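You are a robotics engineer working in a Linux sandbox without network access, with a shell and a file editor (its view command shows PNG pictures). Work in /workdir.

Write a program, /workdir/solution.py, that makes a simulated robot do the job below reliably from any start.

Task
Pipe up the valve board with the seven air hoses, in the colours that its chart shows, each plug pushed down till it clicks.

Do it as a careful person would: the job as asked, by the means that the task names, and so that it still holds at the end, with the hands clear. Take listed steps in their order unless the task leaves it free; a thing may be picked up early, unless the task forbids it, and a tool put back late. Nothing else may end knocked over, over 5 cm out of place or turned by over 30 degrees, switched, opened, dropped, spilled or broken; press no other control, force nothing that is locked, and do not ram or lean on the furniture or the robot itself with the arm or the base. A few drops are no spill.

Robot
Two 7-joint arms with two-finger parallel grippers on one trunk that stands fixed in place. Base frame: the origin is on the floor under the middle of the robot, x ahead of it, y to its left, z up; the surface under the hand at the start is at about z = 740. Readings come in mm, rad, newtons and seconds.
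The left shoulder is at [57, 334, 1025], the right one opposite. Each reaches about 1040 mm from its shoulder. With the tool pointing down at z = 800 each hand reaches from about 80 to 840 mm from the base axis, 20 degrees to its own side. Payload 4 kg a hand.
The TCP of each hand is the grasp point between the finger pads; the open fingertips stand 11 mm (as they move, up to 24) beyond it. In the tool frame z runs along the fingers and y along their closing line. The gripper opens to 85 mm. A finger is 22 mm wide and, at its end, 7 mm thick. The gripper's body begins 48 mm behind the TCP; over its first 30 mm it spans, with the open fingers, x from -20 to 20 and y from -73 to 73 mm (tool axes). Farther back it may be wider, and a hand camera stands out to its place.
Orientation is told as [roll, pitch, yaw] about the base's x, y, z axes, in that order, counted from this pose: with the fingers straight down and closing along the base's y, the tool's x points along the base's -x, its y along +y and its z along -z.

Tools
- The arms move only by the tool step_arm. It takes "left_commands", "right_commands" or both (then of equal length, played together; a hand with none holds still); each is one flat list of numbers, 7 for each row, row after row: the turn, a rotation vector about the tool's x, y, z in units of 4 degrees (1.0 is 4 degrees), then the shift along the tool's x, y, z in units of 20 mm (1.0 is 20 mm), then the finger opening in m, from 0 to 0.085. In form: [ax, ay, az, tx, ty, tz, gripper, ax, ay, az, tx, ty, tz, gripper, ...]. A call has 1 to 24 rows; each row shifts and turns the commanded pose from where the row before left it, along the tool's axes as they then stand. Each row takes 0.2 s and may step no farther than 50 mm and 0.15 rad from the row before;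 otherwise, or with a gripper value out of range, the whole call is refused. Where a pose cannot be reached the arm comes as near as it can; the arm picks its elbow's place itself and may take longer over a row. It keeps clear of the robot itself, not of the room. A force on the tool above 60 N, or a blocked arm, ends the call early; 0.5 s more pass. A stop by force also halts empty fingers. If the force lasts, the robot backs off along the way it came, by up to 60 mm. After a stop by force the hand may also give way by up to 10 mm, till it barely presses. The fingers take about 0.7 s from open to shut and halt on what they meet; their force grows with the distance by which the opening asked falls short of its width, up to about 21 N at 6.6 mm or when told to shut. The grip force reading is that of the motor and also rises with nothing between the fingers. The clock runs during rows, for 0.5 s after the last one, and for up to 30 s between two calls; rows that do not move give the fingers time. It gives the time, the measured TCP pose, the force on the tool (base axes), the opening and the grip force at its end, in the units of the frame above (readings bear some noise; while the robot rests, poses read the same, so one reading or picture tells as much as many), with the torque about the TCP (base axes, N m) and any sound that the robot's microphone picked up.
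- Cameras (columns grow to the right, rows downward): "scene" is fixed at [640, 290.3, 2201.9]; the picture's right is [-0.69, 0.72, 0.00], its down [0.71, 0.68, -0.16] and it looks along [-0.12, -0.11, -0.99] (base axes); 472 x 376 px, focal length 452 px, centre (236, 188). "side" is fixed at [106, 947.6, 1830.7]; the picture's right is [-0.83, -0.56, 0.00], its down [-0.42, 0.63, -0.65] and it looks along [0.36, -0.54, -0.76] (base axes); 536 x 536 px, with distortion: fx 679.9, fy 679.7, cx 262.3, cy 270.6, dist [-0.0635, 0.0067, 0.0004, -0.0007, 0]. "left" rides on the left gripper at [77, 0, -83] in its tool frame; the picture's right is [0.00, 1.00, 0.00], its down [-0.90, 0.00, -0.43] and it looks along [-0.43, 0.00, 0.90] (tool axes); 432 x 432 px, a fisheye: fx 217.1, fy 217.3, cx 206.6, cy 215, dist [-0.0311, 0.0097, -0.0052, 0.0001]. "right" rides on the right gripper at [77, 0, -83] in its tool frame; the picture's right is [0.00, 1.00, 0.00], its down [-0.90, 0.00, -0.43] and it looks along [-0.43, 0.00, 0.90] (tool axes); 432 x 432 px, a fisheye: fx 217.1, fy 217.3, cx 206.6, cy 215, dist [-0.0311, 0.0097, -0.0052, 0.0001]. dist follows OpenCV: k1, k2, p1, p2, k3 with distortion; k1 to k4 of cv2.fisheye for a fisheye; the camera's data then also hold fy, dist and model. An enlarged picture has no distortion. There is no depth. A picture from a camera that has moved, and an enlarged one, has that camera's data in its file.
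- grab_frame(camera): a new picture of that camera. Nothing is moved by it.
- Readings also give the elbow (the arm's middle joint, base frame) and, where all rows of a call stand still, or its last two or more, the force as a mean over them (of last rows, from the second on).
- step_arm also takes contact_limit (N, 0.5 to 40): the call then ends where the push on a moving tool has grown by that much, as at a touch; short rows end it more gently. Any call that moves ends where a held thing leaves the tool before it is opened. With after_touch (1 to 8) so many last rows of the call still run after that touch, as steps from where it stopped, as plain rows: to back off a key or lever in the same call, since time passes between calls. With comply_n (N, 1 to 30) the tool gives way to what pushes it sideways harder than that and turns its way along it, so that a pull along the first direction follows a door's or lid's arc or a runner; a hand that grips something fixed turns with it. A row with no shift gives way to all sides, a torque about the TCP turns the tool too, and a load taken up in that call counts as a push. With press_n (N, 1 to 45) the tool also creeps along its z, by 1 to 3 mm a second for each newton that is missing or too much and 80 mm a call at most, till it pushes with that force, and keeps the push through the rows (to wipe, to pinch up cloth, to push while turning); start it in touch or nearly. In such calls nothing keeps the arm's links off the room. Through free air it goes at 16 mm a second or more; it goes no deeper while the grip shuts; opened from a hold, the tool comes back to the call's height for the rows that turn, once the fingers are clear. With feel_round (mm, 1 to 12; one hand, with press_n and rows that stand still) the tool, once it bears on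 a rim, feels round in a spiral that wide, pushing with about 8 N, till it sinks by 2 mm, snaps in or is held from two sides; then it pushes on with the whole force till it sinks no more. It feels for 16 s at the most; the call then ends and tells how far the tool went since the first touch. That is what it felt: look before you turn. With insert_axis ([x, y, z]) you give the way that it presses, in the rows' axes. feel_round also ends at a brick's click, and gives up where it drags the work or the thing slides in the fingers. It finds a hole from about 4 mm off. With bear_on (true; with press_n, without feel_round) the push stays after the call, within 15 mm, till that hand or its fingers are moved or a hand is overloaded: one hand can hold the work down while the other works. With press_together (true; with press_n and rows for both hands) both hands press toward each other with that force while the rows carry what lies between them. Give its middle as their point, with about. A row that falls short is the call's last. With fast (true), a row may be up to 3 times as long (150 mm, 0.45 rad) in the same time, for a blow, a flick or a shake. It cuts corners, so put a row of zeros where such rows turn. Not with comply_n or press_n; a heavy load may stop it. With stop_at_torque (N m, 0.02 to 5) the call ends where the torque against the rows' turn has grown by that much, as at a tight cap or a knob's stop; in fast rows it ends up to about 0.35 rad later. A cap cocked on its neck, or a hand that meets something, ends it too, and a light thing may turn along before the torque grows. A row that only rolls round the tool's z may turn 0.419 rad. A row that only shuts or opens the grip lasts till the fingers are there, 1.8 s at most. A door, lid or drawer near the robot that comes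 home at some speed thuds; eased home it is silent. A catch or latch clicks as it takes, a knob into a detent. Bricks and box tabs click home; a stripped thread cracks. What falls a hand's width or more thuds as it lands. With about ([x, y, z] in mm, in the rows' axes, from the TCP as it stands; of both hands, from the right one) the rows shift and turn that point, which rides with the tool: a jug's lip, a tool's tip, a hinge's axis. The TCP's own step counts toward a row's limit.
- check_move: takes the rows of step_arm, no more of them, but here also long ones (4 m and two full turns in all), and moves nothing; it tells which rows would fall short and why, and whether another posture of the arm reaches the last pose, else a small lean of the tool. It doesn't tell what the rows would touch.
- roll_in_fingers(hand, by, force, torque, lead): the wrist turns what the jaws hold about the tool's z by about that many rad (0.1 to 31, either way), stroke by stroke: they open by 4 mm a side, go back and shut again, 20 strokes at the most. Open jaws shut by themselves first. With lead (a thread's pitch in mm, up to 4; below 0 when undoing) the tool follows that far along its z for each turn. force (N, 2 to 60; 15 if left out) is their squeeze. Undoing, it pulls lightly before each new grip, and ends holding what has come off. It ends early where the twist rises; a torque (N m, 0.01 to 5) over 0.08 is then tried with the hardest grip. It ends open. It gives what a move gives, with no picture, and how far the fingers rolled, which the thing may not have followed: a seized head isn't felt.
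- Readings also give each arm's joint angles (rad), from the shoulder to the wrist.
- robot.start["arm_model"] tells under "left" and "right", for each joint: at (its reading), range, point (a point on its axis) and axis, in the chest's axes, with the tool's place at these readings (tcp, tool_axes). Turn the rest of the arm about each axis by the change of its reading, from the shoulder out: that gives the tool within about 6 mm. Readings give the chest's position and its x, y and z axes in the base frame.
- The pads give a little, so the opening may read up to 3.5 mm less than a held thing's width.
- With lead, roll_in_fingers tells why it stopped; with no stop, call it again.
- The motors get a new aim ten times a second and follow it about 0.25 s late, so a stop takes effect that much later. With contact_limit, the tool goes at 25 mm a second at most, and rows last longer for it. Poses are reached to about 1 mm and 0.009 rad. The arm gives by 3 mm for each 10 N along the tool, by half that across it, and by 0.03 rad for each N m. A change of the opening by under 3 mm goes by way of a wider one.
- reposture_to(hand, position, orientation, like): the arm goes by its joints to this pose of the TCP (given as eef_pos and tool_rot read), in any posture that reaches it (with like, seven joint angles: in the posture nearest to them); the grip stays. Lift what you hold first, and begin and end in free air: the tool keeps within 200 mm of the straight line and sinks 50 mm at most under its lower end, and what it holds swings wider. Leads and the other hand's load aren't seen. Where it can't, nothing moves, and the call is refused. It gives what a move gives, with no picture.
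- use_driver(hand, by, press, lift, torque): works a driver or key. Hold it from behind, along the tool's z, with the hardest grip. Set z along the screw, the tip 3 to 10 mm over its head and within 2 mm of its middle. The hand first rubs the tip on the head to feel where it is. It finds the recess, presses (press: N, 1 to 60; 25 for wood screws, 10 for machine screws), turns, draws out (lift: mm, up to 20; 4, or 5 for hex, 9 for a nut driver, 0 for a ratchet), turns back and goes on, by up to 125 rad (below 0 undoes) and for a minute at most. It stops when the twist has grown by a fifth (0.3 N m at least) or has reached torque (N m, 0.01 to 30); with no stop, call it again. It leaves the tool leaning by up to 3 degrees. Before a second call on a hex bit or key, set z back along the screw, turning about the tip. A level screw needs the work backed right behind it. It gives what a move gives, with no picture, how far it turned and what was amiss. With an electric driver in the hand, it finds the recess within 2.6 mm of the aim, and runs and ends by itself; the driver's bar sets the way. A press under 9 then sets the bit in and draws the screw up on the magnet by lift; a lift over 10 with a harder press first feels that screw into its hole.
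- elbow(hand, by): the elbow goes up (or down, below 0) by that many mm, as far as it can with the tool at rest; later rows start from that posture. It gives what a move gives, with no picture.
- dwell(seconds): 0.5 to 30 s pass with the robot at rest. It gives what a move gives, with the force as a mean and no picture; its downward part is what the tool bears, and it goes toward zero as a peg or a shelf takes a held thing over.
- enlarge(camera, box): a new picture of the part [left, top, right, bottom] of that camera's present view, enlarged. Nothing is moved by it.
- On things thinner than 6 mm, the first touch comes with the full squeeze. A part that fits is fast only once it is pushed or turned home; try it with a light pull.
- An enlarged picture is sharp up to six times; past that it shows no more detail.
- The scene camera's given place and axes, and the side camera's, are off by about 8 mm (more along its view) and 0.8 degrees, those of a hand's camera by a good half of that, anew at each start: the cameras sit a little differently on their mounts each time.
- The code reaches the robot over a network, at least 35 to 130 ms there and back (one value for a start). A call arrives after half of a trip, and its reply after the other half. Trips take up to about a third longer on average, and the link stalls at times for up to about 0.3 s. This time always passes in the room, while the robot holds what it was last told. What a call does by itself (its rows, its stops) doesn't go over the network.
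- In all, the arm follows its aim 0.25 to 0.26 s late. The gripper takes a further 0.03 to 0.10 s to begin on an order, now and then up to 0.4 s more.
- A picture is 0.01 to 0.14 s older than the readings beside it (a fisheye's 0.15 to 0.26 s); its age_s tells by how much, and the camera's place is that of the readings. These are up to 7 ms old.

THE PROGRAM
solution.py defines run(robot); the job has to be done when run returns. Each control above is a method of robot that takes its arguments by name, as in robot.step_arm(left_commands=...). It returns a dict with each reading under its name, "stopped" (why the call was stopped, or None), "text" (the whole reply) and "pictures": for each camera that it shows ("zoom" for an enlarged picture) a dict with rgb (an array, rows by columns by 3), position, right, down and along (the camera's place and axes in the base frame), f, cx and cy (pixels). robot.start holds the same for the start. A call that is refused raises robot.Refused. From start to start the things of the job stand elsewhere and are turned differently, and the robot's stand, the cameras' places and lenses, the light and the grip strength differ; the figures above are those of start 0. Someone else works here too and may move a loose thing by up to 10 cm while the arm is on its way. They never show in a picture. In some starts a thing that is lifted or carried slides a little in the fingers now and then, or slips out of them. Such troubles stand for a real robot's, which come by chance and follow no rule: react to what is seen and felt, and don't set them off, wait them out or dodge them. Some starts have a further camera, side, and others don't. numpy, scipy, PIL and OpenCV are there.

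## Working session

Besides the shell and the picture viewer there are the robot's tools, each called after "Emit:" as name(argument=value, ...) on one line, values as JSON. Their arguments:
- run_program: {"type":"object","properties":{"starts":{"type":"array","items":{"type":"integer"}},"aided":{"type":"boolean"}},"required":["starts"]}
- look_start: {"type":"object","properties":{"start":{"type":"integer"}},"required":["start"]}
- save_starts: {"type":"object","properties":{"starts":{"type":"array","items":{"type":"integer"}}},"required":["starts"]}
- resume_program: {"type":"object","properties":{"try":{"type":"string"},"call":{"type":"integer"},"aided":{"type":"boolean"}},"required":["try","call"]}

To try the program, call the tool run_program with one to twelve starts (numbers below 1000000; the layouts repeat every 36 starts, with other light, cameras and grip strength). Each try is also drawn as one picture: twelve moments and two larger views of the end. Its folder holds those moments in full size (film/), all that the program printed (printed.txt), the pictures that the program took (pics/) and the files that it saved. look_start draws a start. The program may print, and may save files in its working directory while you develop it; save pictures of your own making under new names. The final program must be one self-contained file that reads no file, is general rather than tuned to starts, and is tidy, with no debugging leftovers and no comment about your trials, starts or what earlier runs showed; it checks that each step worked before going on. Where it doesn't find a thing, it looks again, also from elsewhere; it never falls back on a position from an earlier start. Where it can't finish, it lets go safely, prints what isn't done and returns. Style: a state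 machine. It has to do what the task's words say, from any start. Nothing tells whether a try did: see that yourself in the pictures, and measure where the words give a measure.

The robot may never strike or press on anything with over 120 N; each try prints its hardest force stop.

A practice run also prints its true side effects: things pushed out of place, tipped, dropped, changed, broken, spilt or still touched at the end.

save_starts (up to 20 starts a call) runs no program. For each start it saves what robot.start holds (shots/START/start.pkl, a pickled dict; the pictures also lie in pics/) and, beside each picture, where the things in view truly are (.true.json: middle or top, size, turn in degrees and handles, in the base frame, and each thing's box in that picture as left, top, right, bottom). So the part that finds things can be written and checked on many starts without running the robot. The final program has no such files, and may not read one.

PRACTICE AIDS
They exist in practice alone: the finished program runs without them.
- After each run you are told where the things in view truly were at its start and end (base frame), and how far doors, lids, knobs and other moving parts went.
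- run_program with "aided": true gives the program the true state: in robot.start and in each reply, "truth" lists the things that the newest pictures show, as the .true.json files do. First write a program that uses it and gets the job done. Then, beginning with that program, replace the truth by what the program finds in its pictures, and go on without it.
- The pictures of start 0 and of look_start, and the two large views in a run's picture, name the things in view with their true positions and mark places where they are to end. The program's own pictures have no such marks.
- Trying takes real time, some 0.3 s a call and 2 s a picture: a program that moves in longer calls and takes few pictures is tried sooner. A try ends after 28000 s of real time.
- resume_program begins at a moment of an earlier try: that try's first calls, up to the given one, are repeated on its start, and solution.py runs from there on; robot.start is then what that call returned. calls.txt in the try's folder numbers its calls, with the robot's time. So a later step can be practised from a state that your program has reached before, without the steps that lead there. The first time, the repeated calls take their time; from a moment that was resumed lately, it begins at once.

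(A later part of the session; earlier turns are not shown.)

```bash
cd /workdir; cat src/f_job.py
```

```text
TRAVEL_Z = 965.0


class Job:
    """The state machine: each state is a method that returns the next one."""

    def __init__(self, robot):
        self.robot = robot
        self.arms = Arms(robot)
        self.board = self.planner = None
        self.seated = set()
        self.ports = self.valve_hand = self.yaws = self.escort = None
        self.held = {}  # for each hand that holds a plug: where the plug is in its tool frame
        self.first_seen = {}  # and where its camera saw it right after the taking
        self.fit = []  # the hands whose grasp is fit for pushing in, in the order of their taking
        self.spoilt = set()  # the hands whose plug has slipped
        self.hand = self.plug = self.grasp = self.roll = self.seen_from = self.taking_yaw = self.standing_pose = None
        self.way_out = {}  # for a hand that has come to take a standing plug: its way back
        self.shunned, self.missed = {}, []
        self.troubles = 0

    def run(self):
        state = self.locate_board
        while state:
            self.note("state", state.__name__)
            try:
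                state = state()
            except Trouble as trouble:
                self.note("TROUBLE", trouble)
                state = self.recover

    def note(self, *words):
        pass

    # Helpers

    def rest_pose(self, hand):
        q = pose(self.board.to_base([-130, SIDE[hand] * 390, TRAVEL_Z + 10]), -5, SIDE[hand] * 90)
        return self.arms.drawn_in(hand, q)

    def follow(self, speed=230.0, then=(), **ways):
        """Follows waypoints through free air, with the elbows set for them and for poses that come after."""
        self.arms.prepare({hand: [*way, *then] for hand, way in ways.items()})
        self.arms.go(speed, **ways)

    def carry(self, speed, then=(), **ways):
        """Follows waypoints as far as the arms reach, and checks that no plug was lost on the way."""
        self.follow(speed, then, **{hand: [self.arms.drawn_in(hand, q) for q in way] for hand, way in ways.items()})
        self.check_holding()

    def travel(self, height=TRAVEL_Z, speed=230.0, then=(), **targets):
        self.follow(speed, then, **{hand: self.arms.route(hand, q, height) for hand, q in targets.items()})

    def rest(self, *hands):
        away = {hand: self.rest_pose(hand) for hand in hands if length(self.arms.aim[hand] - self.rest_pose(hand)) > 5}
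        if away:
            self.travel(**away)

    def waiting(self):
        """The lines of the chart that are not begun."""
        return [line for line in CHART if line[0] not in self.seated]

    def anchor(self):
        """The valve port that holds one end of a hose whose other end is still loose, or None."""
        return next((self.board.port(a) for a, b, _, _ in CHART if a in self.seated and b not in self.seated), None)

    def survey(self, hand):
        """Looks over the table at one hand's side: notes the loose hoses there, and which lie on which."""
        arms, side = self.arms, SIDE[hand]
        view = arms.look(hand)
        self.planner.note_chart(view, side)

        def hidden(grid):
            x, y, _ = np.moveaxis(self.board.to_board(grid), 2, 0)
            behind = x > np.where(np.abs(y) < 200, 50, self.planner.chart_edge[side])
            return self.board.covers(grid) | behind | (x < TABLE_FRONT) | (np.abs(y) > 590) | ~view.past_fingers(grid)

        middle = self.board.to_base([-130, side * 340, 0])[:2]
        hoses = find_hoses(view, [plug for colour in COLOURS for plug in find_plugs(view, colour, middle - 250, middle + 250, hidden)])
        for a, b in itertools.combinations(hoses, 2):
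            for i, j in crossings(a, b)[:4] if a.colour != b.colour else ():
                near = arms.look(hand, a.line[i], 36)
                under = unbroken(near, a, i) < unbroken(near, b, j)
                a.weave.append((i, under, b))
                b.weave.append((j, not under, a))
        self.note("survey", hand, self.planner.chart_edge, [(h.colour, len(h.plugs), "".join("OU"[int(u)] for _, u, _ in sorted(h.weave, key=lambda c: c[0]))) for h in hoses])
        return view, hoses

    def clutter(self, view, plug, grasp):
        """The share of the table under the fingers of a grasp that other plugs and hoses cover."""
        along, across = np.meshgrid(np.arange(-12, 12.1, 1.5), np.r_[-19:-9:1.5, 10:20:1.5])
        level = unit(plug.axis * [1, 1, 0])
        spots = plug.nose - np.sign(grasp.slant) * grasp.nose[0] * level + along[..., None] * level + across[..., None] * np.cross(UP, level)
        tints = [view.sample(likeness(view.rgb, colour), view.project(spots)) for colour in COLOURS]
        return float(np.mean((np.max(tints, axis=0) > 0.25) & ~self.board.covers(spots)))

    def has_plug(self, hand):
        return 11 < self.arms.opening(hand) < 15

    def check_holding(self):
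        for hand in self.held:
            if hand not in self.spoilt and not self.has_plug(hand):
                raise Trouble("the %s hand has no plug in its fingers" % hand)

    def holder(self):
        """Of two hands on the hose, the one that keeps its plug while the other takes a new grasp."""
        return min(self.held, key=lambda hand: (hand in self.spoilt, hand not in self.fit, hand == self.valve_hand))

    def close_on(self, hand, plug):
        self.arms.set_grip(hand, 0)
        self.held[hand] = plug.to_tool(self.arms.measured(hand)).centred()
        self.check_holding()

    def open(self, hand, opening):
        self.arms.set_grip(hand, opening)
        self.held.pop(hand, None)
        self.spoilt.discard(hand)
        self.fit = [other for other in self.fit if other != hand]

    def nose(self, hand):
        return self.held[hand].from_tool(self.arms.measured(hand)).nose

    def upright(self, hand, nose):
        return upright_pose(self.held[hand], nose, self.yaws[hand])

    def has_slid(self, hand):
        """Looks whether a plug has moved in the fingers since its taking, and notes where it is now."""
        before = self.first_seen[hand]
        now = fit_carried(self.arms.look(hand, self.arms.point(hand, before.middle)), before)
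        slid = length(now.at(TIP_LENGTH) - before.at(TIP_LENGTH)) > 2.2 or now.score < before.score - 0.12
        if slid:
            self.held[hand] = now.centred()
        self.note("in hand", hand, "SLID" if slid else "", round(now.score - before.score, 2), self.held[hand])
        return slid

    # States

    def locate_board(self):
        arms = self.arms
        self.board, match = find_board([View(self.robot.start["pictures"][hand], arms.measured(hand)[:3]) for hand in HANDS])
        self.planner = Planner(arms, self.board)
        self.planner.seated = self.seated
        arms.wall_y = self.board.origin[1] + WALL_Y
        for hand in HANDS:
            arms.raise_elbow(hand, np.r_[arms.aim[hand][:5], SIDE[hand] * 60])
        self.rest(*HANDS)
        return self.calibrate

    def calibrate(self):
        arms, boards = self.arms, []
        for hand in HANDS:
            side, sightings = SIDE[hand], []
            for place, pitch, yaw in (((-170, 50, 930), 0, 170), ((-100, 0, 880), 50, 90), ((-40, 30, 920), -20, 40)):
                q = arms.drawn_in(hand, pose(self.board.to_base(np.multiply(place, (1, side, 1))), pitch, side * yaw))
                q[5] += arms.bearing(hand, q) if pitch < 0 else 0
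                self.travel(height=920, **{hand: arms.drawn_in(hand, q)})
                view = arms.look(hand)
                holes = {port: find_hole(view, self.board.port(port), 15) for port in PORTS}
                sightings += [(view, port, pixel) for port, pixel in holes.items() if pixel is not None]
            board, arms.mount[hand], error = fit_board_and_mount(sightings, self.board)
            self.note("calibration", hand, len(sightings), board.origin, board.yaw, arms.mount[hand][0], error)
            boards.append(np.r_[board.origin[:2], board.yaw, board.origin[2]])
            self.rest(hand)
        self.board = self.planner.board = Board(*np.mean(boards, axis=0))
        return self.decide

    def plan_valve(self):
        hand, port = self.valve_hand, self.ports[self.valve_hand]
        yaw = self.planner.best_insertion(hand, port, SIDE[hand] * 270, self.shunned.get(port, ()))
        self.escort, other_yaw = self.planner.best_escort(hand, port, yaw)
        self.yaws = {hand: yaw, OTHER[hand]: other_yaw}
        self.note("line", port, hand, round(yaw), round(other_yaw), self.escort)

    def decide(self):
        """Chooses the next step from what the hands hold and what is plugged in."""
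        if self.anchor() is not None:
            return self.bring_to_cylinder if self.fit else self.finish
        if not self.held:
            return self.find_plug if self.waiting() else self.finish
        if self.spoilt == set(self.held):
            return self.lay_down
        if len(self.held) == 1:
            return self.hang
        return self.bring_to_valve if self.fit == [OTHER[self.valve_hand], self.valve_hand] else self.let_hang

    def find_plug(self):
        """Chooses the next line and a plug for it: inner ports first, and of crossed hoses the one that comes out best."""
        waiting, options = self.waiting(), []
        self.rest(*HANDS)
        for hand in HANDS:
            self.arms.raise_elbow(hand, self.arms.aim[hand])
        for hand in (waiting[0][3], OTHER[waiting[0][3]]):
            view, hoses = self.survey(hand)
            for hose, (rank, line) in itertools.product(hoses, enumerate(waiting)):
                for plug in hose.plugs if hose.colour == line[2] else ():
                    cost, roll = self.planner.best_grasp(hand, plug, BY_BODY)
                    cost += 300 * self.clutter(view, plug, BY_BODY) + 50 * max(0.7 - plug.score, 0)
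                    cost += 150 * (len(hose.plugs) < 2) + sum(100 for place in self.missed if length(place - plug.middle) < 15)
                    cost += 50 * hose.extra_tangle(plug) - 40 * bool(hose.weave) + 100 * (hand != line[3])
                    cost += 30 * rank + sum(300 for inner in waiting[:rank] if inner[3] == line[3])
                    options.append((cost, line, hand, plug, roll, view, [other.line for other in hoses if other is not hose]))
            best = min(options, key=lambda option: option[0], default=[np.inf])
            if best[0] < 120:
                break
        if best[0] == np.inf:
            raise Trouble("no plug is found to take")
        _, (valve, other, _, self.valve_hand), self.hand, self.plug, self.roll, view, self.planner.loose = best
        self.ports, self.grasp, self.seen_from = {self.valve_hand: valve, OTHER[self.valve_hand]: other}, BY_BODY, view.position
        self.note("way", round(best[0]), self.plug, self.hand, self.roll)
        self.plan_valve()
        return self.pick

    def pick(self):
        arms, hand, plug = self.arms, self.hand, self.plug
        planned = self.planner.grasp_pose(hand, plug, self.grasp, self.roll)

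        def grasp_pose():
            q = self.planner.grasp_pose(hand, plug, self.grasp, self.roll)
            return np.r_[q[:5], q[5] + 360 * np.round((planned[5] - q[5]) / 360)]

        self.missed.append(plug.middle)
        aside = unit(np.cross(UP, plug.axis))
        aside *= np.sign(aside @ (arms.shoulder[hand] - plug.nose))
        arms.grip[hand] = 21.0 if self.grasp.slant > 0 else 18.0
        self.travel(height=920, then=[planned], **{hand: arms.drawn_in(hand, shifted(planned, 85 * UP + 65 * aside))})
        views = [arms.look(hand, plug.middle, 60)]
        sight = (self.seen_from - plug.middle) / (self.seen_from - plug.middle)[2]
        guesses = [plug.dipped(dip).shifted(sight * rise) for rise, dip in ((0, 0), (4, 15), (10, 0), (14, 20), (25, 30))]
        plug = best_fit(views, guesses, spread=(20, 20, 5), lean=0.1).grounded(self.board, views[-1].position)
        self.note("first look", plug)
        if plug.score < 0.5:
            raise Trouble("the plug is not where it lay")
        arms.go(**{hand: [shifted(grasp_pose(), 60 * UP), shifted(grasp_pose(), 30 * UP)]})
        views.append(arms.look(hand, plug.middle))
        plug = best_fit(views, [plug, plug.dipped(0).grounded(self.board, views[0].position)])
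        plug = plug.grounded(self.board, views[-1].position)
        self.note("second look", plug)
        if plug.score < 0.4:
            raise Trouble("the two looks at the plug disagree")
        arms.go(100, **{hand: shifted(grasp_pose(), 14 * UP)})
        arms.settle(hand, shifted(grasp_pose(), 14 * UP))
        arms.move(options={"contact_limit": 6}, **{hand: grasp_pose()})
        self.note("down", grasp_pose(), arms.measured(hand) - grasp_pose(), arms.force(hand), bool(arms.reading["stopped"]))
        self.close_on(hand, plug)
        arms.go(120, **{hand: arms.drawn_in(hand, shifted(arms.aim[hand], 50 * UP))})
        self.check_holding()
        self.missed.pop()
        return self.decide

    def plan_hang(self, holder):
        """Chooses where a hand is to stand the free plug on the table, and the other hand's yaw for taking it."""
        self.standing_pose, self.taking_yaw = self.planner.best_hang(holder, self.held[holder], self.yaws,
                                                                     self.arms.aim[holder][:3], self.missed)
        self.note("hang", holder, self.standing_pose, self.taking_yaw)

    def hang(self):
        """Lifts the held plug till the other one hangs free, and brings that over its place on the table."""
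        arms, (holder,) = self.arms, self.held
        self.plan_hang(holder)
        start, fresh = arms.aim[holder], holder not in self.fit
        top = shifted(self.standing_pose, (SHEDDING_LIFT if fresh else 120) * UP)
        share = np.linspace(0, 1, 9)[1:, None]
        way = start + np.minimum(1.3 * share, 1) * (top - start)
        way[:, :2] = start[:2] + fresh * 50 * heading(start[5])[:2] * np.sin(np.pi * share)
        way[:, 2:3] = start[2] + share * (top - start)[2]
        taker, place = OTHER[holder], dangling(self.held[holder], self.standing_pose)
        if self.board.to_board(place.nose)[1] * SIDE[holder] > 0:
            self.rest(taker)
        else:
            ready = viewing_pose(taking_pose(place, self.taking_yaw))
            self.travel(**{taker: arms.drawn_in(taker, shifted(ready, 60 * UP - 70 * heading(ready[5])))})
        self.carry(140, **{holder: way})
        self.carry(140, **{holder: [top, shifted(self.standing_pose, CLEAR_LIFT * UP)]})
        return self.take

    def let_hang(self):
        """One hand goes up with its plug, and the other brings its end under it and lets go."""
        arms, holder = self.arms, self.holder()
        giver = OTHER[holder]
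        self.plan_hang(holder)
        raised = shifted(self.standing_pose, CLEAR_LIFT * UP)
        below = dangling(self.held[holder], raised)
        end = pose(below.nose + 60 * UP - 60 * heading(self.taking_yaw), -30, self.taking_yaw, BY_BODY.nose)
        if giver in self.fit:
            end = upright_pose(SLANTED, below.nose + 25 * UP - 20 * heading(self.taking_yaw), self.taking_yaw)
        share = np.linspace(0, 1, 9)[1:, None]
        ways = {hand: arms.aim[hand] + share * (q - arms.aim[hand]) for hand, q in ((holder, raised), (giver, end))}
        if arms.aim[giver][2] > arms.aim[holder][2] + 100:
            ways[giver][:, :3] += 190 * np.sin(np.pi * share) * unit(0.6 * heading(raised[5]) + [0, SIDE[giver], 0])
            ways[giver][:, 4] = np.clip(ways[giver][:, 4], -30, 30)
        self.carry(160, **ways)
        self.open(giver, 45)
        arms.go(120, **{giver: arms.drawn_in(giver, drawn_back(arms.aim[giver], 45))})
        return self.take

    def take(self):
        """The free plug is stood on its tip; the free hand looks at it from two sides and takes it in the slanted grasp."""
        arms, (holder,), yaw = self.arms, self.held, self.taking_yaw
        taker, expected = OTHER[holder], dangling(self.held[holder], self.standing_pose).shifted(SLACK * UP)
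        self.missed.append(expected.nose)
        looks = [viewing_pose(taking_pose(expected, yaw + way)) for way in (-25, 25, 0)]
        aside = min(looks[:2], key=lambda q: self.planner.strain(taker, q) + self.planner.meeting(taker, q, self.standing_pose))
        looks = [arms.drawn_in(taker, q) for q in (aside, looks[2])]
        self.carry(30, **{holder: [self.standing_pose]})
        self.carry(6, **{holder: [shifted(self.standing_pose, (SLACK + 8) * UP), self.standing_pose]})
        way = [looks[0]]
        if length((arms.aim[taker] - looks[0])[:2]) > 200:
            above = np.r_[(looks[0][:3] - 15 * heading(looks[0][5]))[:2], TRAVEL_Z, looks[0][3:]]
            way = [np.r_[0.6 * arms.aim[taker][:2] + 0.4 * above[:2], above[2:]], above] + way
        arms.grip[taker], self.way_out[taker] = 60.0, [looks[1], *way[-2::-1]]
        self.carry(230, then=[looks[1], taking_pose(expected, yaw)], **{taker: way})
        views = [arms.look(taker, expected.middle, 90)]
        self.note("expected", expected)
        for count in range(1, 7):
            self.carry(230, **{taker: [looks[count % 2]]})
            views = [views[-1], arms.look(taker, expected.middle, 90)]
            plug = find_hanging(views, expected)
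            self.note("taker sees", plug)
            stands, off = plug.score > 0.55 and plug.nose[2] < STANDING_Z + 5, (plug.nose - expected.nose) * [1, 1, 0]
            if stands and (count > 3 or plug.dip > 80 and length(off) < 45):
                self.hand, self.plug = taker, plug
                return self.grip_standing
            if stands or count % 2 == 0:
                shift = 0.7 * off + UP * np.clip((85 - plug.dip) / 0.7, 0, 8) if stands else -5 * UP
                self.carry(15, **{holder: [shifted(arms.aim[holder], shift)]})
                expected = expected.shifted(shift * [1, 1, 0])
                looks = [arms.drawn_in(taker, shifted(q, shift * [1, 1, 0])) for q in looks]
                views = [arms.look(taker, expected.middle, 90)]
        raise Trouble("no plug is seen to stand under the hose")

    def grip_standing(self):
        """Shuts the fingers on the standing plug, and once more where it then does not sit well in them."""
        arms, hand, plug = self.arms, self.hand, self.plug
        height = plug.at(TIP_LENGTH)[2] - TABLE_Z
        if abs(height) < 2.5:
            plug = plug.shifted(-height * UP)
        arms.grip[hand] = 28.0
        for attempt in range(3):
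            q = taking_pose(plug, self.taking_yaw)
            askew = angle_between(plug.to_tool(q).axis, SLANTED.axis)
            if askew > 12 or self.planner.room(q) < -3 or self.planner.strain(hand, q) == np.inf:
                raise Trouble("the plug does not stand well for taking")
            if attempt == 0:
                arms.go(150, **{hand: shifted(drawn_back(q, 45), -10 * heading(q[5]))})
            arms.go(60, **{hand: q})
            arms.settle(hand, q)
            self.close_on(hand, plug)
            seen = fit_taken(arms.look(hand, plug.middle), plug, arms.measured(hand))
            self.held[hand], self.first_seen[hand] = seen.centred(), seen
            self.note("in hand", hand, "taken", seen)
            if seen.score > 0.62 and length(self.held[hand].middle - SLANTED.middle) < 3.5 and abs(seen.slant - SLANTED.slant) < 9:
                self.fit.append(hand)
                self.missed.pop()
                self.way_out.clear()
                self.carry(50, **{hand: [shifted(arms.aim[hand], 30 * UP)]})
                return self.decide
            if seen.score > 0.62:
                plug = self.held[hand].from_tool(arms.measured(hand))
            self.open(hand, 28)
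        raise Trouble("the plug does not come to sit well in the fingers")

    def escorted(self, nose):
        """The poses that bring the valve plug to a point while the other hand holds the hose up and away."""
        return {hand: self.upright(hand, nose + (hand != self.valve_hand) * self.escort) for hand in HANDS}

    def bring_to_valve(self):
        self.hand = self.valve_hand
        port = self.board.port(self.ports[self.hand])
        stops = [self.escorted(np.r_[place[:2], CROSSING_Z]) for place in (self.nose(self.hand), port)]
        self.carry(160, **{hand: [stop[hand] for stop in stops] for hand in HANDS})
        self.carry(100, **{hand: [q] for hand, q in self.escorted(port + 20 * UP).items()})
        self.fit = [hand for hand in self.fit if not self.has_slid(hand)]
        if len(self.fit) < 2:
            raise Trouble("a plug has slid in the fingers")
        return self.insert

    def bring_to_cylinder(self):
        (hand,) = self.fit
        self.hand, name = hand, self.ports[OTHER[self.valve_hand]]
        port = self.board.port(name)
        self.yaws[hand] = self.planner.best_insertion(hand, name, azimuth(self.anchor() - port), self.shunned.get(name, ()))
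        self.note("cylinder", name, round(self.yaws[hand]), round(azimuth(self.anchor() - port)))
        self.carry(140, then=[self.upright(hand, port)], **{hand: [self.upright(hand, port + 150 * UP)]})
        self.carry(80, **{hand: [self.upright(hand, port + 20 * UP)]})
        self.has_slid(hand)
        return self.insert

    def insert(self):
        """Sets the plug's tip into its port, by feel where it meets the rim, and pushes it down till it clicks."""
        arms, hand = self.arms, self.hand
        name = self.ports[self.valve_hand if self.anchor() is None else OTHER[self.valve_hand]]
        port = self.board.port(name)
        for attempt in range(3):
            if attempt:
                side = port + 18 * heading(self.yaws[hand] + (180, 90)[attempt - 1])
                arms.go(40, **{hand: shifted(arms.aim[hand], (port + 25 * UP - self.nose(hand)) * UP)})
                self.has_slid(hand)
                arms.go(40, **{hand: [self.upright(hand, place + height * UP)
                                      for place, height in ((side, 25), (side, 14), (1.5 * port - 0.5 * side, 14), (port, 15))]})
            arms.settle(hand, self.upright(hand, port + 16 * UP), within=0.5)
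            arms.move(options={"contact_limit": 3}, **{hand: self.upright(hand, port + 4 * UP)})
            self.note("entered", name, self.nose(hand) - port, arms.force(hand), bool(arms.reading["stopped"]))
            if self.nose(hand)[2] > port[2] + 8:
                arms.feel_down(hand, 6, 6)
                self.note("felt", name, self.nose(hand) - port)
            self.check_holding()
            off = self.nose(hand) - port
            if "snap" not in arms.heard and off[2] < 8.5 and length(off[:2]) < 6:
                inward = unit((arms.shoulder[hand] - port) * [1, 1, 0])
                arms.move(options={"contact_limit": 24}, **{hand: shifted(arms.measured(hand), 4 * inward - (off[2] + 15) * UP)})
                self.note("pushed", name, self.nose(hand) - port, arms.heard, arms.force(hand))
            if "snap" in arms.heard:
                self.seated.add(name)
                self.troubles, self.missed = 0, []
                return self.release
        self.shunned.setdefault(name, []).append(self.yaws[hand])
        raise Trouble("the plug did not click into " + name)

    def release(self):
        arms, hand = self.arms, self.hand
        arms.go(**{hand: arms.measured(hand)})
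        self.note("peek")
        self.open(hand, 24)
        back = shifted(drawn_back(arms.aim[hand], 70), -15 * heading(arms.aim[hand][5]))
        way = [drawn_back(arms.aim[hand], 35), back, np.r_[back[:2], TRAVEL_Z, back[3:]]]
        arms.go(50, options={"contact_limit": 4}, **{hand: [arms.drawn_in(hand, q) for q in way]})
        self.rest(hand)
        self.note("peek")
        return self.decide

    def lay_down(self):
        """Lays the hose on the bare table and lets go of it."""
        arms = self.arms
        if len(self.held) == 2:
            self.open(min(HANDS, key=arms.opening), 45)
        (hand,) = self.held
        if arms.opening(hand) > 0.7:
            start = arms.aim[hand]
            side = np.sign(self.board.to_board(start[:3])[1]) if abs(self.board.to_board(start[:3])[1]) > 200 else SIDE[hand]
            far, near = (arms.unwound(hand, pose(self.board.to_base([x, side * y, z]), -20, SIDE[hand] * (90 if side == SIDE[hand] else 0)))
                         for x, y, z in ((-60, 300, 1150), (-200, 280, 785)))
            self.carry(140, **{hand: [np.r_[start[:2], 1150, start[3:]], far, near]})
        self.open(hand, 45)
        self.carry(120, **{hand: [drawn_back(arms.aim[hand], 45)]})
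        return self.decide

    def recover(self):
        """Takes stock of the hands after a step that did not work, and brings them up into free air."""
        arms = self.arms
        self.troubles += 1
        if self.troubles > 10:
            return self.finish
        self.spoilt |= {hand for hand in self.held if not self.has_plug(hand)}
        self.fit = [hand for hand in self.fit if hand not in self.spoilt]
        for hand in list(self.held):
            if hand in self.way_out or not 0.7 < arms.opening(hand) < 15:
                self.open(hand, 30)
        if "other arm" in arms.reading["text"]:
            arms.part()
        for hand in set(HANDS) - set(self.held):
            if arms.aim[hand][2] < 900:
                way = [drawn_back(arms.aim[hand], 50), *self.way_out.pop(hand, [drawn_back(arms.aim[hand], 70)])]
                self.follow(100, **{hand: [arms.drawn_in(hand, q) for q in way]})
        self.way_out.clear()
        low = [hand for hand in self.held if self.board.covers(arms.aim[hand][:3]) and arms.aim[hand][2] < 950]
        if low:
            rise = (990 - min(arms.aim[hand][2] for hand in low)) * UP
            self.carry(100, **{hand: [shifted(arms.aim[hand], rise)] for hand in self.held})
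        if self.held and self.anchor() is None:
            self.plan_valve()
        return self.decide

    def finish(self):
        missing = [port for line in CHART for port in line[:2] if port not in self.seated]
        print("Not plugged in: " + ", ".join(missing) if missing else "All seven hoses are plugged in.")
        return None


def run(robot):
    Job(robot).run()
```

```bash
cd /workdir; cat src/c_plugs.py src/c_held.py src/c_runs.py src/b_board.py
```

```text
# A plug, along its axis from the front of its coloured body (its nose).
TIP_LENGTH, TIP_R = 12.0, 4.0
BODY_LENGTH, BODY_R = 28.0, 6.5
FERRULE_LENGTH, FERRULE_R = 7.0, 3.75
HOSE_LENGTH = 350.0
LYING_Z = TABLE_Z + BODY_R
COLOURS = ("red", "blue", "white")


class Plug:
    """A plug's colour, its nose and the direction in which its tip points."""

    def __init__(self, colour, nose, axis, score=0.0):
        self.colour = colour
        self.nose = np.asarray(nose, float)
        self.axis = unit(axis)
        self.score = score

    def at(self, station):
        return self.nose + station * self.axis

    @property
    def middle(self):
        return self.at(-BODY_LENGTH / 2)

    def from_tool(self, q):
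        """This plug, given in the frame of a tool at a pose, in the base frame."""
        return Plug(self.colour, q[:3] + tool_axes(q[3:]) @ self.nose, tool_axes(q[3:]) @ self.axis, self.score)

    def to_tool(self, q):
        return Plug(self.colour, (self.nose - q[:3]) @ tool_axes(q[3:]), self.axis @ tool_axes(q[3:]), self.score)

    def shifted(self, by):
        return Plug(self.colour, self.nose + by, self.axis, self.score)

    def dipped(self, dip):
        axis = unit(self.axis * [1, 1, 0]) * np.cos(dip * DEG) - UP * np.sin(dip * DEG)
        return Plug(self.colour, self.middle + axis * BODY_LENGTH / 2, axis)

    def centred(self):
        """In a tool's frame: as the closing fingers leave it."""
        return Plug(self.colour, self.nose * [1, 0, 1], self.axis * [1, 0, 1])

    def grounded(self, board, eye):
        """In the base frame: moved along its line of sight onto the table or the plate, unless it is well above them."""
        ends = np.array([self.at(station) for station in (TIP_LENGTH, 0, -BODY_LENGTH)])
        gap = np.min(ends[:, 2] - np.array([TIP_R, BODY_R, BODY_R]) * np.cos(self.dip * DEG) - board.floor(ends))
        return self.shifted(-gap * (eye - self.nose) / (eye - self.nose)[2]) if gap < 4 else self

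    @property
    def slant(self):
        """In a tool's frame: the angle from the fingers' direction toward the camera."""
        return float(np.degrees(np.arctan2(self.axis[0], self.axis[2])))

    @property
    def dip(self):
        """In the base frame: how far the tip points below the level."""
        return float(np.degrees(np.arcsin(-self.axis[2])))


def likeness(rgb, colour, upright=False):
    """How much each pixel looks like a hose colour: 0 for the table, about 1 for a plug, which is dimmer upright."""
    red, green, blue = np.moveaxis(rgb.astype(np.float32), -1, 0)
    if colour == "red":
        return np.maximum(red - np.maximum(green, blue) - 10, 0) / 130
    if colour == "blue":
        return np.maximum(blue - red - 15, 0) / 120
    least, most = np.minimum(np.minimum(red, green), blue), np.maximum(np.maximum(red, green), blue)
    light = least - np.maximum(most - least - 20, 0)
    if upright:
        table = max(float(np.median(least[:len(least) // 2])), 30.0)
        return np.clip((light / table - 1.1) / 1.1, 0, 1) - np.clip((light / table - 2.9) / 1.2, 0, 0.5)
    return np.maximum(light - 80, 0) / 140


def plug_masks(yaw, cell):
    """Filters about the middle of a plug's body that lies along a yaw: its quarters, and its surroundings."""
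    half = int(24 / cell)
    spots = np.dstack(np.mgrid[-half:half + 1, -half:half + 1]) * cell
    along, across = spots @ heading(yaw)[:2], spots @ heading(yaw + 90)[:2]

    def box(a, b, c, d):
        mask = (np.clip(np.minimum(along - a, b - along) / cell + 0.5, 0, 1)
                * np.clip(np.minimum(across - c, d - across) / cell + 0.5, 0, 1))
        return (mask / mask.sum()).astype(np.float32)

    quarters = [box(a, a + 10, c, c + 3) for a in (-12.5, 2.5) for c in (-5.5, 2.5)]
    flanks = (box(-13, 13, 8, 11) + box(-13, 13, -11, -8)) / 2
    shoulders = sum(box(a, a + 5, c, c + 3) for a in (-21, 16) for c in (-7.5, 4.5)) / 4
    return quarters, 0.6 * flanks + 0.4 * shoulders


def plug_scores(tint, cell, yaws):
    """For a picture of a plane: how much a plug's body shows at each place, and at which of some yaws."""
    scores = []
    for yaw in yaws:
        quarters, round_it = plug_masks(yaw, cell)
        body = np.min([cv2.filter2D(tint, -1, mask) for mask in quarters], axis=0)
        scores.append(body - cv2.filter2D(tint, -1, round_it))
    return np.max(scores, axis=0), np.array(yaws)[np.argmax(scores, axis=0)]


def hanging_sights(view, expected):
    """Lines of sight to what looks most like an upright plug near an expected place."""
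    cell = 1.0
    up, right = np.mgrid[-50:50:cell, -100:100:cell]
    grid = expected.middle + up[..., None] * UP + right[..., None] * unit(np.cross(UP, expected.middle - view.position))
    grid = expected.middle + (grid - expected.middle) * [1, 1, 1.5]
    pixels = view.project(grid)
    tint = view.sample(likeness(view.rgb, expected.colour, True), pixels) * view.shows(pixels)
    sights = []
    for scale in (0.75, 1.0, 1.3):
        score = plug_scores(cv2.resize(tint, None, fx=1, fy=1.5), scale * cell, (-15, 0, 15))[0]
        score = cv2.resize(score, tint.shape[::-1])
        peaks = np.argwhere((score == cv2.dilate(score, np.ones((21, 21), np.uint8))) & (score > 0.05))
        sights += [(score[i, j], unit(grid[i, j] - view.position)) for i, j in peaks]
    chosen = []
    for score, sight in sorted(sights, key=lambda sight: -sight[0]):
        if len(chosen) < 5 and all(angle_between(sight, other) > 2.5 for _, other in chosen):
            chosen.append((score, sight))
    return chosen


def find_hanging(views, expected):
    """The plug that hangs tip down near an expected place, by the crossing of its sights in two views."""
    guesses = []
    for (a, one), (b, other) in itertools.product(*(hanging_sights(view, expected) for view in views)):
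        steps = np.linalg.lstsq(np.c_[one, -other], views[1].position - views[0].position, rcond=None)[0]
        ends = views[0].position + steps[0] * one, views[1].position + steps[1] * other
        middle = np.mean(ends, axis=0)
        off = (middle - expected.middle) / [100, 100, 20]
        guesses.append((a + b - length(ends[0] - ends[1]) / 15 - off @ off, middle))
    guesses.sort(key=lambda guess: -guess[0])
    return best_fit(views, [expected.shifted(middle - expected.middle) for _, middle in guesses[:4]] or [expected])


def find_plugs(view, colour, low, high, hidden, z=LYING_Z):
    """Plugs of a colour that lie about level at a height within a box of the base frame, best first."""
    cell = 1.5
    grid = level_grid(low, high, z, cell)
    pixels = view.project(grid)
    best, best_yaw = plug_scores(view.sample(likeness(view.rgb, colour), pixels) * view.shows(pixels), cell, range(0, 180, 10))
    best[hidden(grid)] = 0
    plugs = []
    while best.max() > (0.42 if colour == "white" else 0.25) and len(plugs) < 8:
        i, j = np.unravel_index(best.argmax(), best.shape)
        middle, axis = grid[i, j], heading(best_yaw[i, j])
        if hose_showing(view, colour, middle, axis) > hose_showing(view, colour, middle, -axis):
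            axis = -axis
        plugs.append(Plug(colour, middle + axis * BODY_LENGTH / 2, axis, float(best[i, j])))
        offset = grid - middle
        best[(np.abs(offset @ axis) < 26) & (np.abs(offset @ np.cross(UP, axis)) < 10)] = 0
    return plugs


def hose_showing(view, colour, middle, way):
    """How clearly a hose leaves a plug's body in a direction."""
    tint = likeness(view.rgb, colour)
    across = unit(np.cross(way, view.position - middle))
    run = np.arange(0, 16, 1.0)[:, None]
    lines = np.array([middle + way * (27 + run) + across * (offset + bend * run)
                      for offset in np.arange(-4, 4.1, 1.0) for bend in (-0.3, -0.15, 0, 0.15, 0.3)])
    centre, left, right = (view.sample(tint, view.project(lines + k * across)) for k in (0, -4.5, 4.5))
    return float((centre - (left + right) / 2).mean(axis=1).max())


def body_outline(plug, eye):
    """Points of the edge of a plug's coloured body as seen from an eye, and for each a point just outside."""
    toward = eye - plug.nose
    station = toward @ plug.axis
    distance = length(toward - station * plug.axis)
    near = unit(toward - station * plug.axis)
    side = np.cross(plug.axis, near)
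    points, outward = [], []
    for sign in (-1, 1):
        normal = near * BODY_R / distance + sign * side * np.sqrt(1 - (BODY_R / distance) ** 2)
        for s in np.linspace(2.5, BODY_LENGTH - 2.5, 10):
            points.append(plug.at(-s) + BODY_R * normal)
            outward.append(normal)
    for end, way, metal in ((0, 1, TIP_R), (-BODY_LENGTH, -1, FERRULE_R)):
        face_shows = way * (station - end) > 0
        for across in (-4.9, -4.4, -2.5, -1.2, 0, 1.2, 2.5, 4.4, 4.9):
            radius = metal if face_shows and abs(across) < metal else BODY_R - 0.6
            depth = np.sqrt(radius ** 2 - across ** 2) * (-1 if face_shows and abs(across) > metal else 1)
            points.append(plug.at(end) + across * side + depth * near)
            outward.append(way * plug.axis)
    return np.array(points), np.array(points) + np.array(outward)


def edge_marks(view, tint, plug, reach):
    """For each outline point: the pixel of the picture's edge near it, the edge's normal and its strength."""
    points, outside = body_outline(plug, view.position)
    pixels = view.project(points)
    normals = unit(view.project(outside) - pixels)
    scale = view.f / length(plug.middle - view.position)
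    gap = max(1.0, 0.3 * scale)
    offsets = np.arange(-reach * scale - 1, reach * scale + 1.01, 0.25)
    inner, outer = (view.sample(tint, pixels[:, None] + normals[:, None] * (offsets + k)[:, None]) for k in (-gap, gap))
    drop = np.maximum(inner - outer, 0)
    peak = (drop * (1 - 0.4 * (offsets / offsets[-1]) ** 2)).argmax(axis=1)
    weight = drop ** 3 * (np.abs(offsets - offsets[peak][:, None]) < 1.5 * gap) + 1e-9
    found = pixels + normals * (weight @ offsets / weight.sum(axis=1))[:, None]
    strength = np.clip(drop.max(axis=1) / 0.3, 0, 1) * view.shows(found)
    return found, normals / scale, strength


def fit_plug(views, plug, spread=(20, 20, 20), lean=0.3):
    """Fits a plug to the edges in some views; its score is the least share of its outline that a view confirms."""
    tints = [cv2.GaussianBlur(likeness(view.rgb, plug.colour, plug.dip > 55), (0, 0), 0.8) for view in views]
    level = unit(np.cross(UP + [1e-3, 0, 0], plug.axis))
    swings = np.array([level, np.cross(plug.axis, level)])

    def moved(x):
        axis = unit(plug.axis + x[3:] @ swings)
        return Plug(plug.colour, plug.middle + x[:3] + axis * BODY_LENGTH / 2, axis)

    def misses(x, marks):
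        return [((view.project(body_outline(moved(x), view.position)[0]) - found) * normals).sum(axis=1)
                for view, (found, normals, _) in zip(views, marks)]

    def errors(x, marks):
        weighted = [miss * strength / 0.15 for miss, (_, _, strength) in zip(misses(x, marks), marks)]
        return np.concatenate(weighted + [x / np.r_[spread, 0.5, lean]])

    x = np.zeros(5)
    for reach in (4.0, 2.5, 1.2, 0.7):
        marks = [edge_marks(view, tint, moved(x), reach) for view, tint in zip(views, tints)]
        x = least_squares(errors, x, args=(marks,), loss="soft_l1", x_scale=[1, 1, 1, 0.05, 0.05], max_nfev=8).x
    fitted = moved(x)
    fitted.score = min(float(np.mean((np.abs(miss) < 0.5) * strength))
                       for miss, (_, _, strength) in zip(misses(x, marks), marks))
    return fitted


def best_fit(views, guesses, **limits):
    return max((fit_plug(views, guess, **limits) for guess in guesses), key=lambda plug: plug.score)


# A held plug's edges as its hand's camera sees them. Rims: station, radius, weight, and whether the side toward the
# hose is the lighter one (1) or may be either (0). Sides: two stations and a radius.
RIMS = ((11.6, 2.9, 0.6, 0), (-0.6, 6.6, 1.5, 0), (-26.7, 6.0, 0.7, 1), (-28.3, 5.9, 0.7, 0), (-28.1, 3.7, 0.7, 0),
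        (-34.7, 3.35, 1.5, 1))
SIDES = ((4, 10, 3.5), (-6, -2, 6.25), (-26, -15, 6.0), (-34, -30, 3.55))


def held_edges():
    """Points along the edges and their normals, each as station, way toward the camera and way along the closing line."""
    angles, zero = np.linspace(-1.1, 1.1, 9), np.zeros(9)
    edges = [(np.c_[zero + s, r * np.cos(angles), r * np.sin(angles)], np.c_[zero + 1, zero, zero]) for s, r, _, _ in RIMS]
    edges += [(np.c_[np.linspace(a, b, 9), zero + r * r / 130, zero + sign * r], np.c_[zero, zero, zero + sign])
              for a, b, r in SIDES for sign in (-1, 1)]
    return np.array(edges).swapaxes(0, 1).reshape(2, -1, 3)


def held_scores(view, noses, axes, gap):
    """How well each of many places of a plug between the fingers explains the edges in a view in the tool frame."""
    points, normals = held_edges()
    scale = view.f / length(noses.mean(axis=0) - view.position)
    image = cv2.GaussianBlur(np.log(view.rgb.astype(np.float32) + 20), (0, 0), 0.6 * gap * scale)
    frames = np.stack([axes, axes[:, ::-1] * [1, 0, -1], np.tile([0, 1, 0], (len(axes), 1))], axis=1)
    rear, front = (view.sample(image, view.project(noses[:, None] + (points + k * normals) @ frames)) for k in (-gap, gap))
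    steps = (rear - front).reshape(len(noses), -1, 9, 3).mean(axis=2)
    weights, signed = np.r_[np.array(RIMS)[:, 2:], [(0.35, 0)] * 2 * len(SIDES)].T
    sizes = np.linalg.norm(steps, axis=2) * (steps.sum(axis=2) * signed >= 0)
    return sizes / (sizes + 0.12) @ weights / weights.sum()


def fit_held(view, guess, doubt, sideways):
    """Where a plug is between the fingers; doubt(noses, axes) weighs against places that are unlikely."""
    view, chance = view.in_tool_frame(), np.random.default_rng(0)
    sight = unit((guess.middle - view.position) * [1, 0, 1])
    ways = np.array([sight[::-1] * [1, 0, -1], sight, [0, 1, 0]])

    def places(x):
        slants = (guess.slant + x[:, 3]) * DEG
        axes = np.c_[np.sin(slants), np.zeros(len(x)), np.cos(slants)]
        return guess.middle + x[:, :3] @ ways + axes * BODY_LENGTH / 2, axes

    x = np.array(list(itertools.product(0.35 * np.arange(-30, 31), range(-12, 13, 3), sideways, range(-30, 31, 2))), float)
    x = x[np.argsort(doubt(*places(x)))[:12000]]
    for gap, kept in ((0.35, 60), (0.25, 20), (0.2, 5), (0.2, 1)):
        scores = held_scores(view, *places(x), gap)
        order = np.argsort(doubt(*places(x)) - scores)[:kept]
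        best = x[order]
        scatter = chance.normal(size=(kept, 2400 // kept, 4)) * np.array([0.6, 4, 0.6, 3]) * gap
        x = np.vstack([best, (best[:, None] + scatter).reshape(-1, 4)])
    (nose,), (axis,) = places(best)
    return Plug(guess.colour, nose, axis, float(scores[order[0]]))


def surprise(off, usual):
    return 0.02 * np.log1p((off / usual) ** 2)


def fit_taken(view, standing, q):
    """The plug in the fingers that have just shut on it, its tip being still where it stood."""
    guess, up = standing.to_tool(q).centred(), tool_axes(q[3:])[2]

    def doubt(noses, axes):
        tips = noses + TIP_LENGTH * axes - guess.at(TIP_LENGTH)
        return (1.5 * surprise(tips @ up, 1.0) + 0.5 * surprise(np.linalg.norm(tips, axis=1), 5)
                + surprise(np.linalg.norm(axes - guess.axis, axis=1), 8 * DEG))

    return fit_held(view, guess, doubt, (-0.8, -0.4, 0, 0.4, 0.8))


def fit_carried(view, held):
    """The plug in the fingers, where it may have slid along itself or turned since it was last seen."""
    def doubt(noses, axes):
        shifts = noses - axes * BODY_LENGTH / 2 - held.middle
        along = shifts @ held.axis
        return (surprise(along, 1.5) + surprise(np.linalg.norm(shifts - along[:, None] * held.axis, axis=1), 0.7)
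                + surprise(np.linalg.norm(axes - held.axis, axis=1), 4 * DEG))

    return fit_held(view, held, doubt, (0,))


class Hose:
    """A loose hose as it lies: its plugs and its middle line from tip to tip."""

    def __init__(self, plugs, line):
        self.plugs = plugs
        self.colour = plugs[0].colour
        self.line = line
        self.weave = []  # where along the line it crosses another hose, whether it is the lower one there, and that hose

    def tangle(self, plug):
        """How often the hose changes between over and under another one, if it is lifted by a plug."""
        weave = sorted(self.weave, key=lambda crossing: crossing[0], reverse=plug is not self.plugs[0])
        under = [False] + [lower for _, lower, _ in weave]
        return sum(a != b for a, b in zip(under, under[1:]))

    def extra_tangle(self, plug):
        """How much more tangled the lift by a plug is than the best one for this hose or one that it crosses."""
        hoses = [self] + [other for _, _, other in self.weave]
        return self.tangle(plug) ** 2 - min(hose.tangle(end) for hose in hoses for end in hose.plugs) ** 2


def ridge(view, tint, points, ways):
    """How much a tint shows a hose that runs through points in level directions."""
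    across = np.cross(UP, ways)
    spots = np.array([points + along * ways + aside * across for along in (-1.5, 1.5) for aside in (0, -4.5, 4.5)])
    middle, left, right = view.sample(tint, view.project(spots)).reshape(2, 3, -1).mean(axis=0)
    return np.clip(middle - 0.7 * np.minimum(left, right) - 0.3 * np.maximum(left, right), -0.1, 0.4)


def trace_hose(view, tint, plug, others):
    """Follows the hose from a lying plug; gives its middle line, and the plug at its far end or None."""
    step, bends = 5.0, np.arange(-27, 27.1, 4.5) * DEG
    start = np.r_[plug.at(-BODY_LENGTH - FERRULE_LENGTH)[:2], TABLE_Z + 4]
    lines, angles, scores = start[None, None], np.array([azimuth(-plug.axis) * DEG]), np.zeros(1)
    ends = [(-np.inf, None, None)]
    for count in range(int(HOSE_LENGTH / step) + 3):
        parents, turned = np.repeat(np.arange(len(angles)), len(bends)), np.tile(bends, len(angles))
        angles = angles[parents] + turned
        ways = np.c_[np.cos(angles), np.sin(angles), np.zeros(len(angles))]
        points = lines[parents, -1] + step * ways
        scores = scores[parents] + ridge(view, tint, points - step / 2 * ways, ways) - 0.5 * turned ** 2
        order = np.argsort(-scores)
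        cells = np.round(np.c_[points[order, :2] / 1.5, angles[order] / (7 * DEG)]) @ [1e6, 1e3, 1]
        kept = order[np.sort(np.unique(cells, return_index=True)[1])[:500]]
        lines, angles, scores = np.concatenate([lines[parents[kept]], points[kept, None]], axis=1), angles[kept], scores[kept]
        for other in others if count * step > HOSE_LENGTH - 35 else ():
            misses = np.linalg.norm((lines[:, -1] - other.at(-BODY_LENGTH - FERRULE_LENGTH))[:, :2], axis=1)
            for i in np.flatnonzero((misses < 5) & (ways[kept] @ other.axis > 0.8))[:1]:
                ends.append((scores[i] / count, lines[i], other))
    score, line, other = max(ends, key=lambda end: end[0])
    return (line, other) if score > 0.6 * scores[0] / count else (lines[0], None)


def find_hoses(view, plugs):
    """Pairs lying plugs by the hoses between them."""
    tints = {colour: likeness(view.rgb, colour) for colour in COLOURS}
    plugs, hoses = sorted(plugs, key=lambda plug: -plug.score), []
    stations = np.arange(TIP_LENGTH, -BODY_LENGTH - 5, -5)
    while plugs:
        plug = plugs.pop(0)
        line, mate = trace_hose(view, tints[plug.colour], plug, [other for other in plugs if other.colour == plug.colour])
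        line = [*map(plug.at, stations), *line]
        if mate:
            plugs.remove(mate)
            line += map(mate.at, stations[::-1])
        hoses.append(Hose([plug, mate] if mate else [plug], np.array(line)))
    return hoses


def crossings(a, b):
    """The places along two lines, as pairs of indices, where they cross."""
    one, other = np.diff(a.line, axis=0)[:, None], np.diff(b.line, axis=0)[None]
    offset = b.line[None, :-1] - a.line[:-1, None]
    area = np.cross(one, other)[..., 2] + 1e-9
    s, t = np.cross(offset, other)[..., 2] / area, np.cross(offset, one)[..., 2] / area
    return np.argwhere((s >= 0) & (s < 1) & (t >= 0) & (t < 1))


def unbroken(view, hose, index):
    """Near a place along a hose: the least share of its colour that shows, which is small where another lies on it."""
    first = max(index - 2, 0)
    part = hose.line[first:index + 4]
    steps = np.arange(0, len(part) - 1, 0.1)
    points = np.column_stack([np.interp(steps, range(len(part)), column) for column in part.T])
    across = unit(np.cross(UP, np.gradient(points, axis=0)))
    tint = cv2.GaussianBlur(likeness(view.rgb, hose.colour), (0, 0), 1.5)
    strip = view.sample(tint, view.project(points + np.arange(-4, 4.1, 0.5)[:, None, None] * across))
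    best = strip[:, 0]
    for column in strip.T[1:]:
        best = np.minimum(np.maximum(np.maximum(np.r_[best[1:], 0], np.r_[0, best[:-1]]), best), column)
    return float(best.max() / max(np.median(strip.max(axis=0)), 0.1))


def find_board(views):
    """Rough place of the board, a light plate on a dark table with a blue block, and how well it matches."""
    cell = 4.0
    grid = level_grid((100, -700), (1200, 700), PLATE_Z, cell)
    light, blue, count = (np.zeros(grid.shape[:2], np.float32) for _ in range(3))
    for view in views:
        pixels = view.project(grid)
        seen = view.shows(pixels)
        grey = view.sample(view.rgb, pixels).min(axis=2).astype(np.float32)
        light += seen * np.clip((grey - 125) / 30, -1, 1)
        rgb = view.sample(view.rgb, view.project(grid + UP * 30)).astype(np.float32)
        blue += seen * np.clip((rgb[..., 2] - rgb[..., 0] - 20) / 30, 0, 1)
        count += seen
    light, blue = light / np.maximum(count, 1), blue / np.maximum(count, 1)
    half = 80
    spots = level_grid((-half * cell,) * 2, ((half + 1) * cell,) * 2, 0, cell)
    best = (-np.inf, None)
    for yaw in np.arange(-30, 30.1, 2):
        x, y, _ = np.moveaxis(Board(0, 0, yaw).to_board(spots), 2, 0)
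        depth = np.minimum(x - PLATE[0], np.minimum(y - PLATE[2], PLATE[3] - y))
        rim = (np.sign(depth) * (np.abs(depth) < 24) * (x < -20)).astype(np.float32)
        block = (np.hypot(x - PORTS["AIR"][0], y - PORTS["AIR"][1]) < 22).astype(np.float32)
        score = (cv2.filter2D(light, -1, rim / np.abs(rim).sum(), borderType=cv2.BORDER_CONSTANT)
                 + 0.3 * cv2.filter2D(blue, -1, block / block.sum(), borderType=cv2.BORDER_CONSTANT))
        i, j = np.unravel_index(score.argmax(), score.shape)
        if score[i, j] > best[0]:
            best = (float(score[i, j]), Board(*grid[i, j, :2], yaw))
    return best[1], best[0]


def find_hole(view, guess, reach):
    """The pixel of a port's dark hole within reach (mm) of a guessed place, or None."""
    cell = 0.25
    half = reach + 8
    grid = level_grid(guess[:2] - half, guess[:2] + half, guess[2], cell)
    pixels = view.project(grid)
    if not view.shows(view.project(guess), 15):
        return None
    grey = view.sample(view.rgb, pixels).astype(np.float32).mean(axis=2)
    radius = np.hypot(*np.mgrid[-28:29, -28:29]) * cell
    match = cv2.matchTemplate(grey, np.clip(radius - HOLE_R, -0.5, 0.5).astype(np.float32), cv2.TM_CCOEFF_NORMED,
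                              mask=(radius < 7).astype(np.float32))
    match = np.nan_to_num(match, posinf=0)
    i, j = np.unravel_index(match.argmax(), match.shape)
    if match[i, j] < 0.75:
        return None
    centre = grid[i + 28, j + 28]
    spokes = np.array([heading(a) for a in range(0, 360, 10)])
    steps = np.arange(2.5, 5.55, 0.1)
    whole = view.rgb.astype(np.float32).mean(axis=2)
    for _ in range(2):
        profile = view.sample(whole, view.project(centre + spokes[:, None] * steps[:, None]))
        rise = np.maximum(np.diff(profile, axis=1), 0) ** 2 + 1e-6
        rim = rise @ (steps[:-1] + 0.05) / rise.sum(axis=1)
        design = np.c_[spokes[:, :2], np.ones(len(spokes))]
        fit = np.linalg.lstsq(design, rim, rcond=None)[0]
        centre = centre + np.r_[fit[:2], 0]
    if np.std(rim - design @ fit) > 0.15 or abs(fit[2] - HOLE_R) > 0.5:
        return None
    return view.project(centre)


def fit_board_and_mount(sightings, board):
    """The board's place and the camera's mount that best explain (view, port, pixel) sightings of one hand."""
    def unpack(x):
        return Board(*x[:4]), (CAMERA_AT + x[4:7], turn(x[7:10]) @ CAMERA_AXES)

    def errors(x):
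        fitted, mount = unpack(x)
        misses = [(view.mounted(mount).project(fitted.port(name)) - pixel) * 2000 / view.f
                  for view, name, pixel in sightings]
        return np.r_[np.ravel(misses), x[3] / 0.1, x[4:7] / 5, x[7:10] / 0.01]

    start = np.r_[board.origin[:2], board.yaw, np.zeros(7)]
    fit = least_squares(errors, start, loss="soft_l1", x_scale=np.r_[np.ones(7), np.full(3, 0.005)])
    return (*unpack(fit.x), float(np.median(np.abs(fit.fun))))
```

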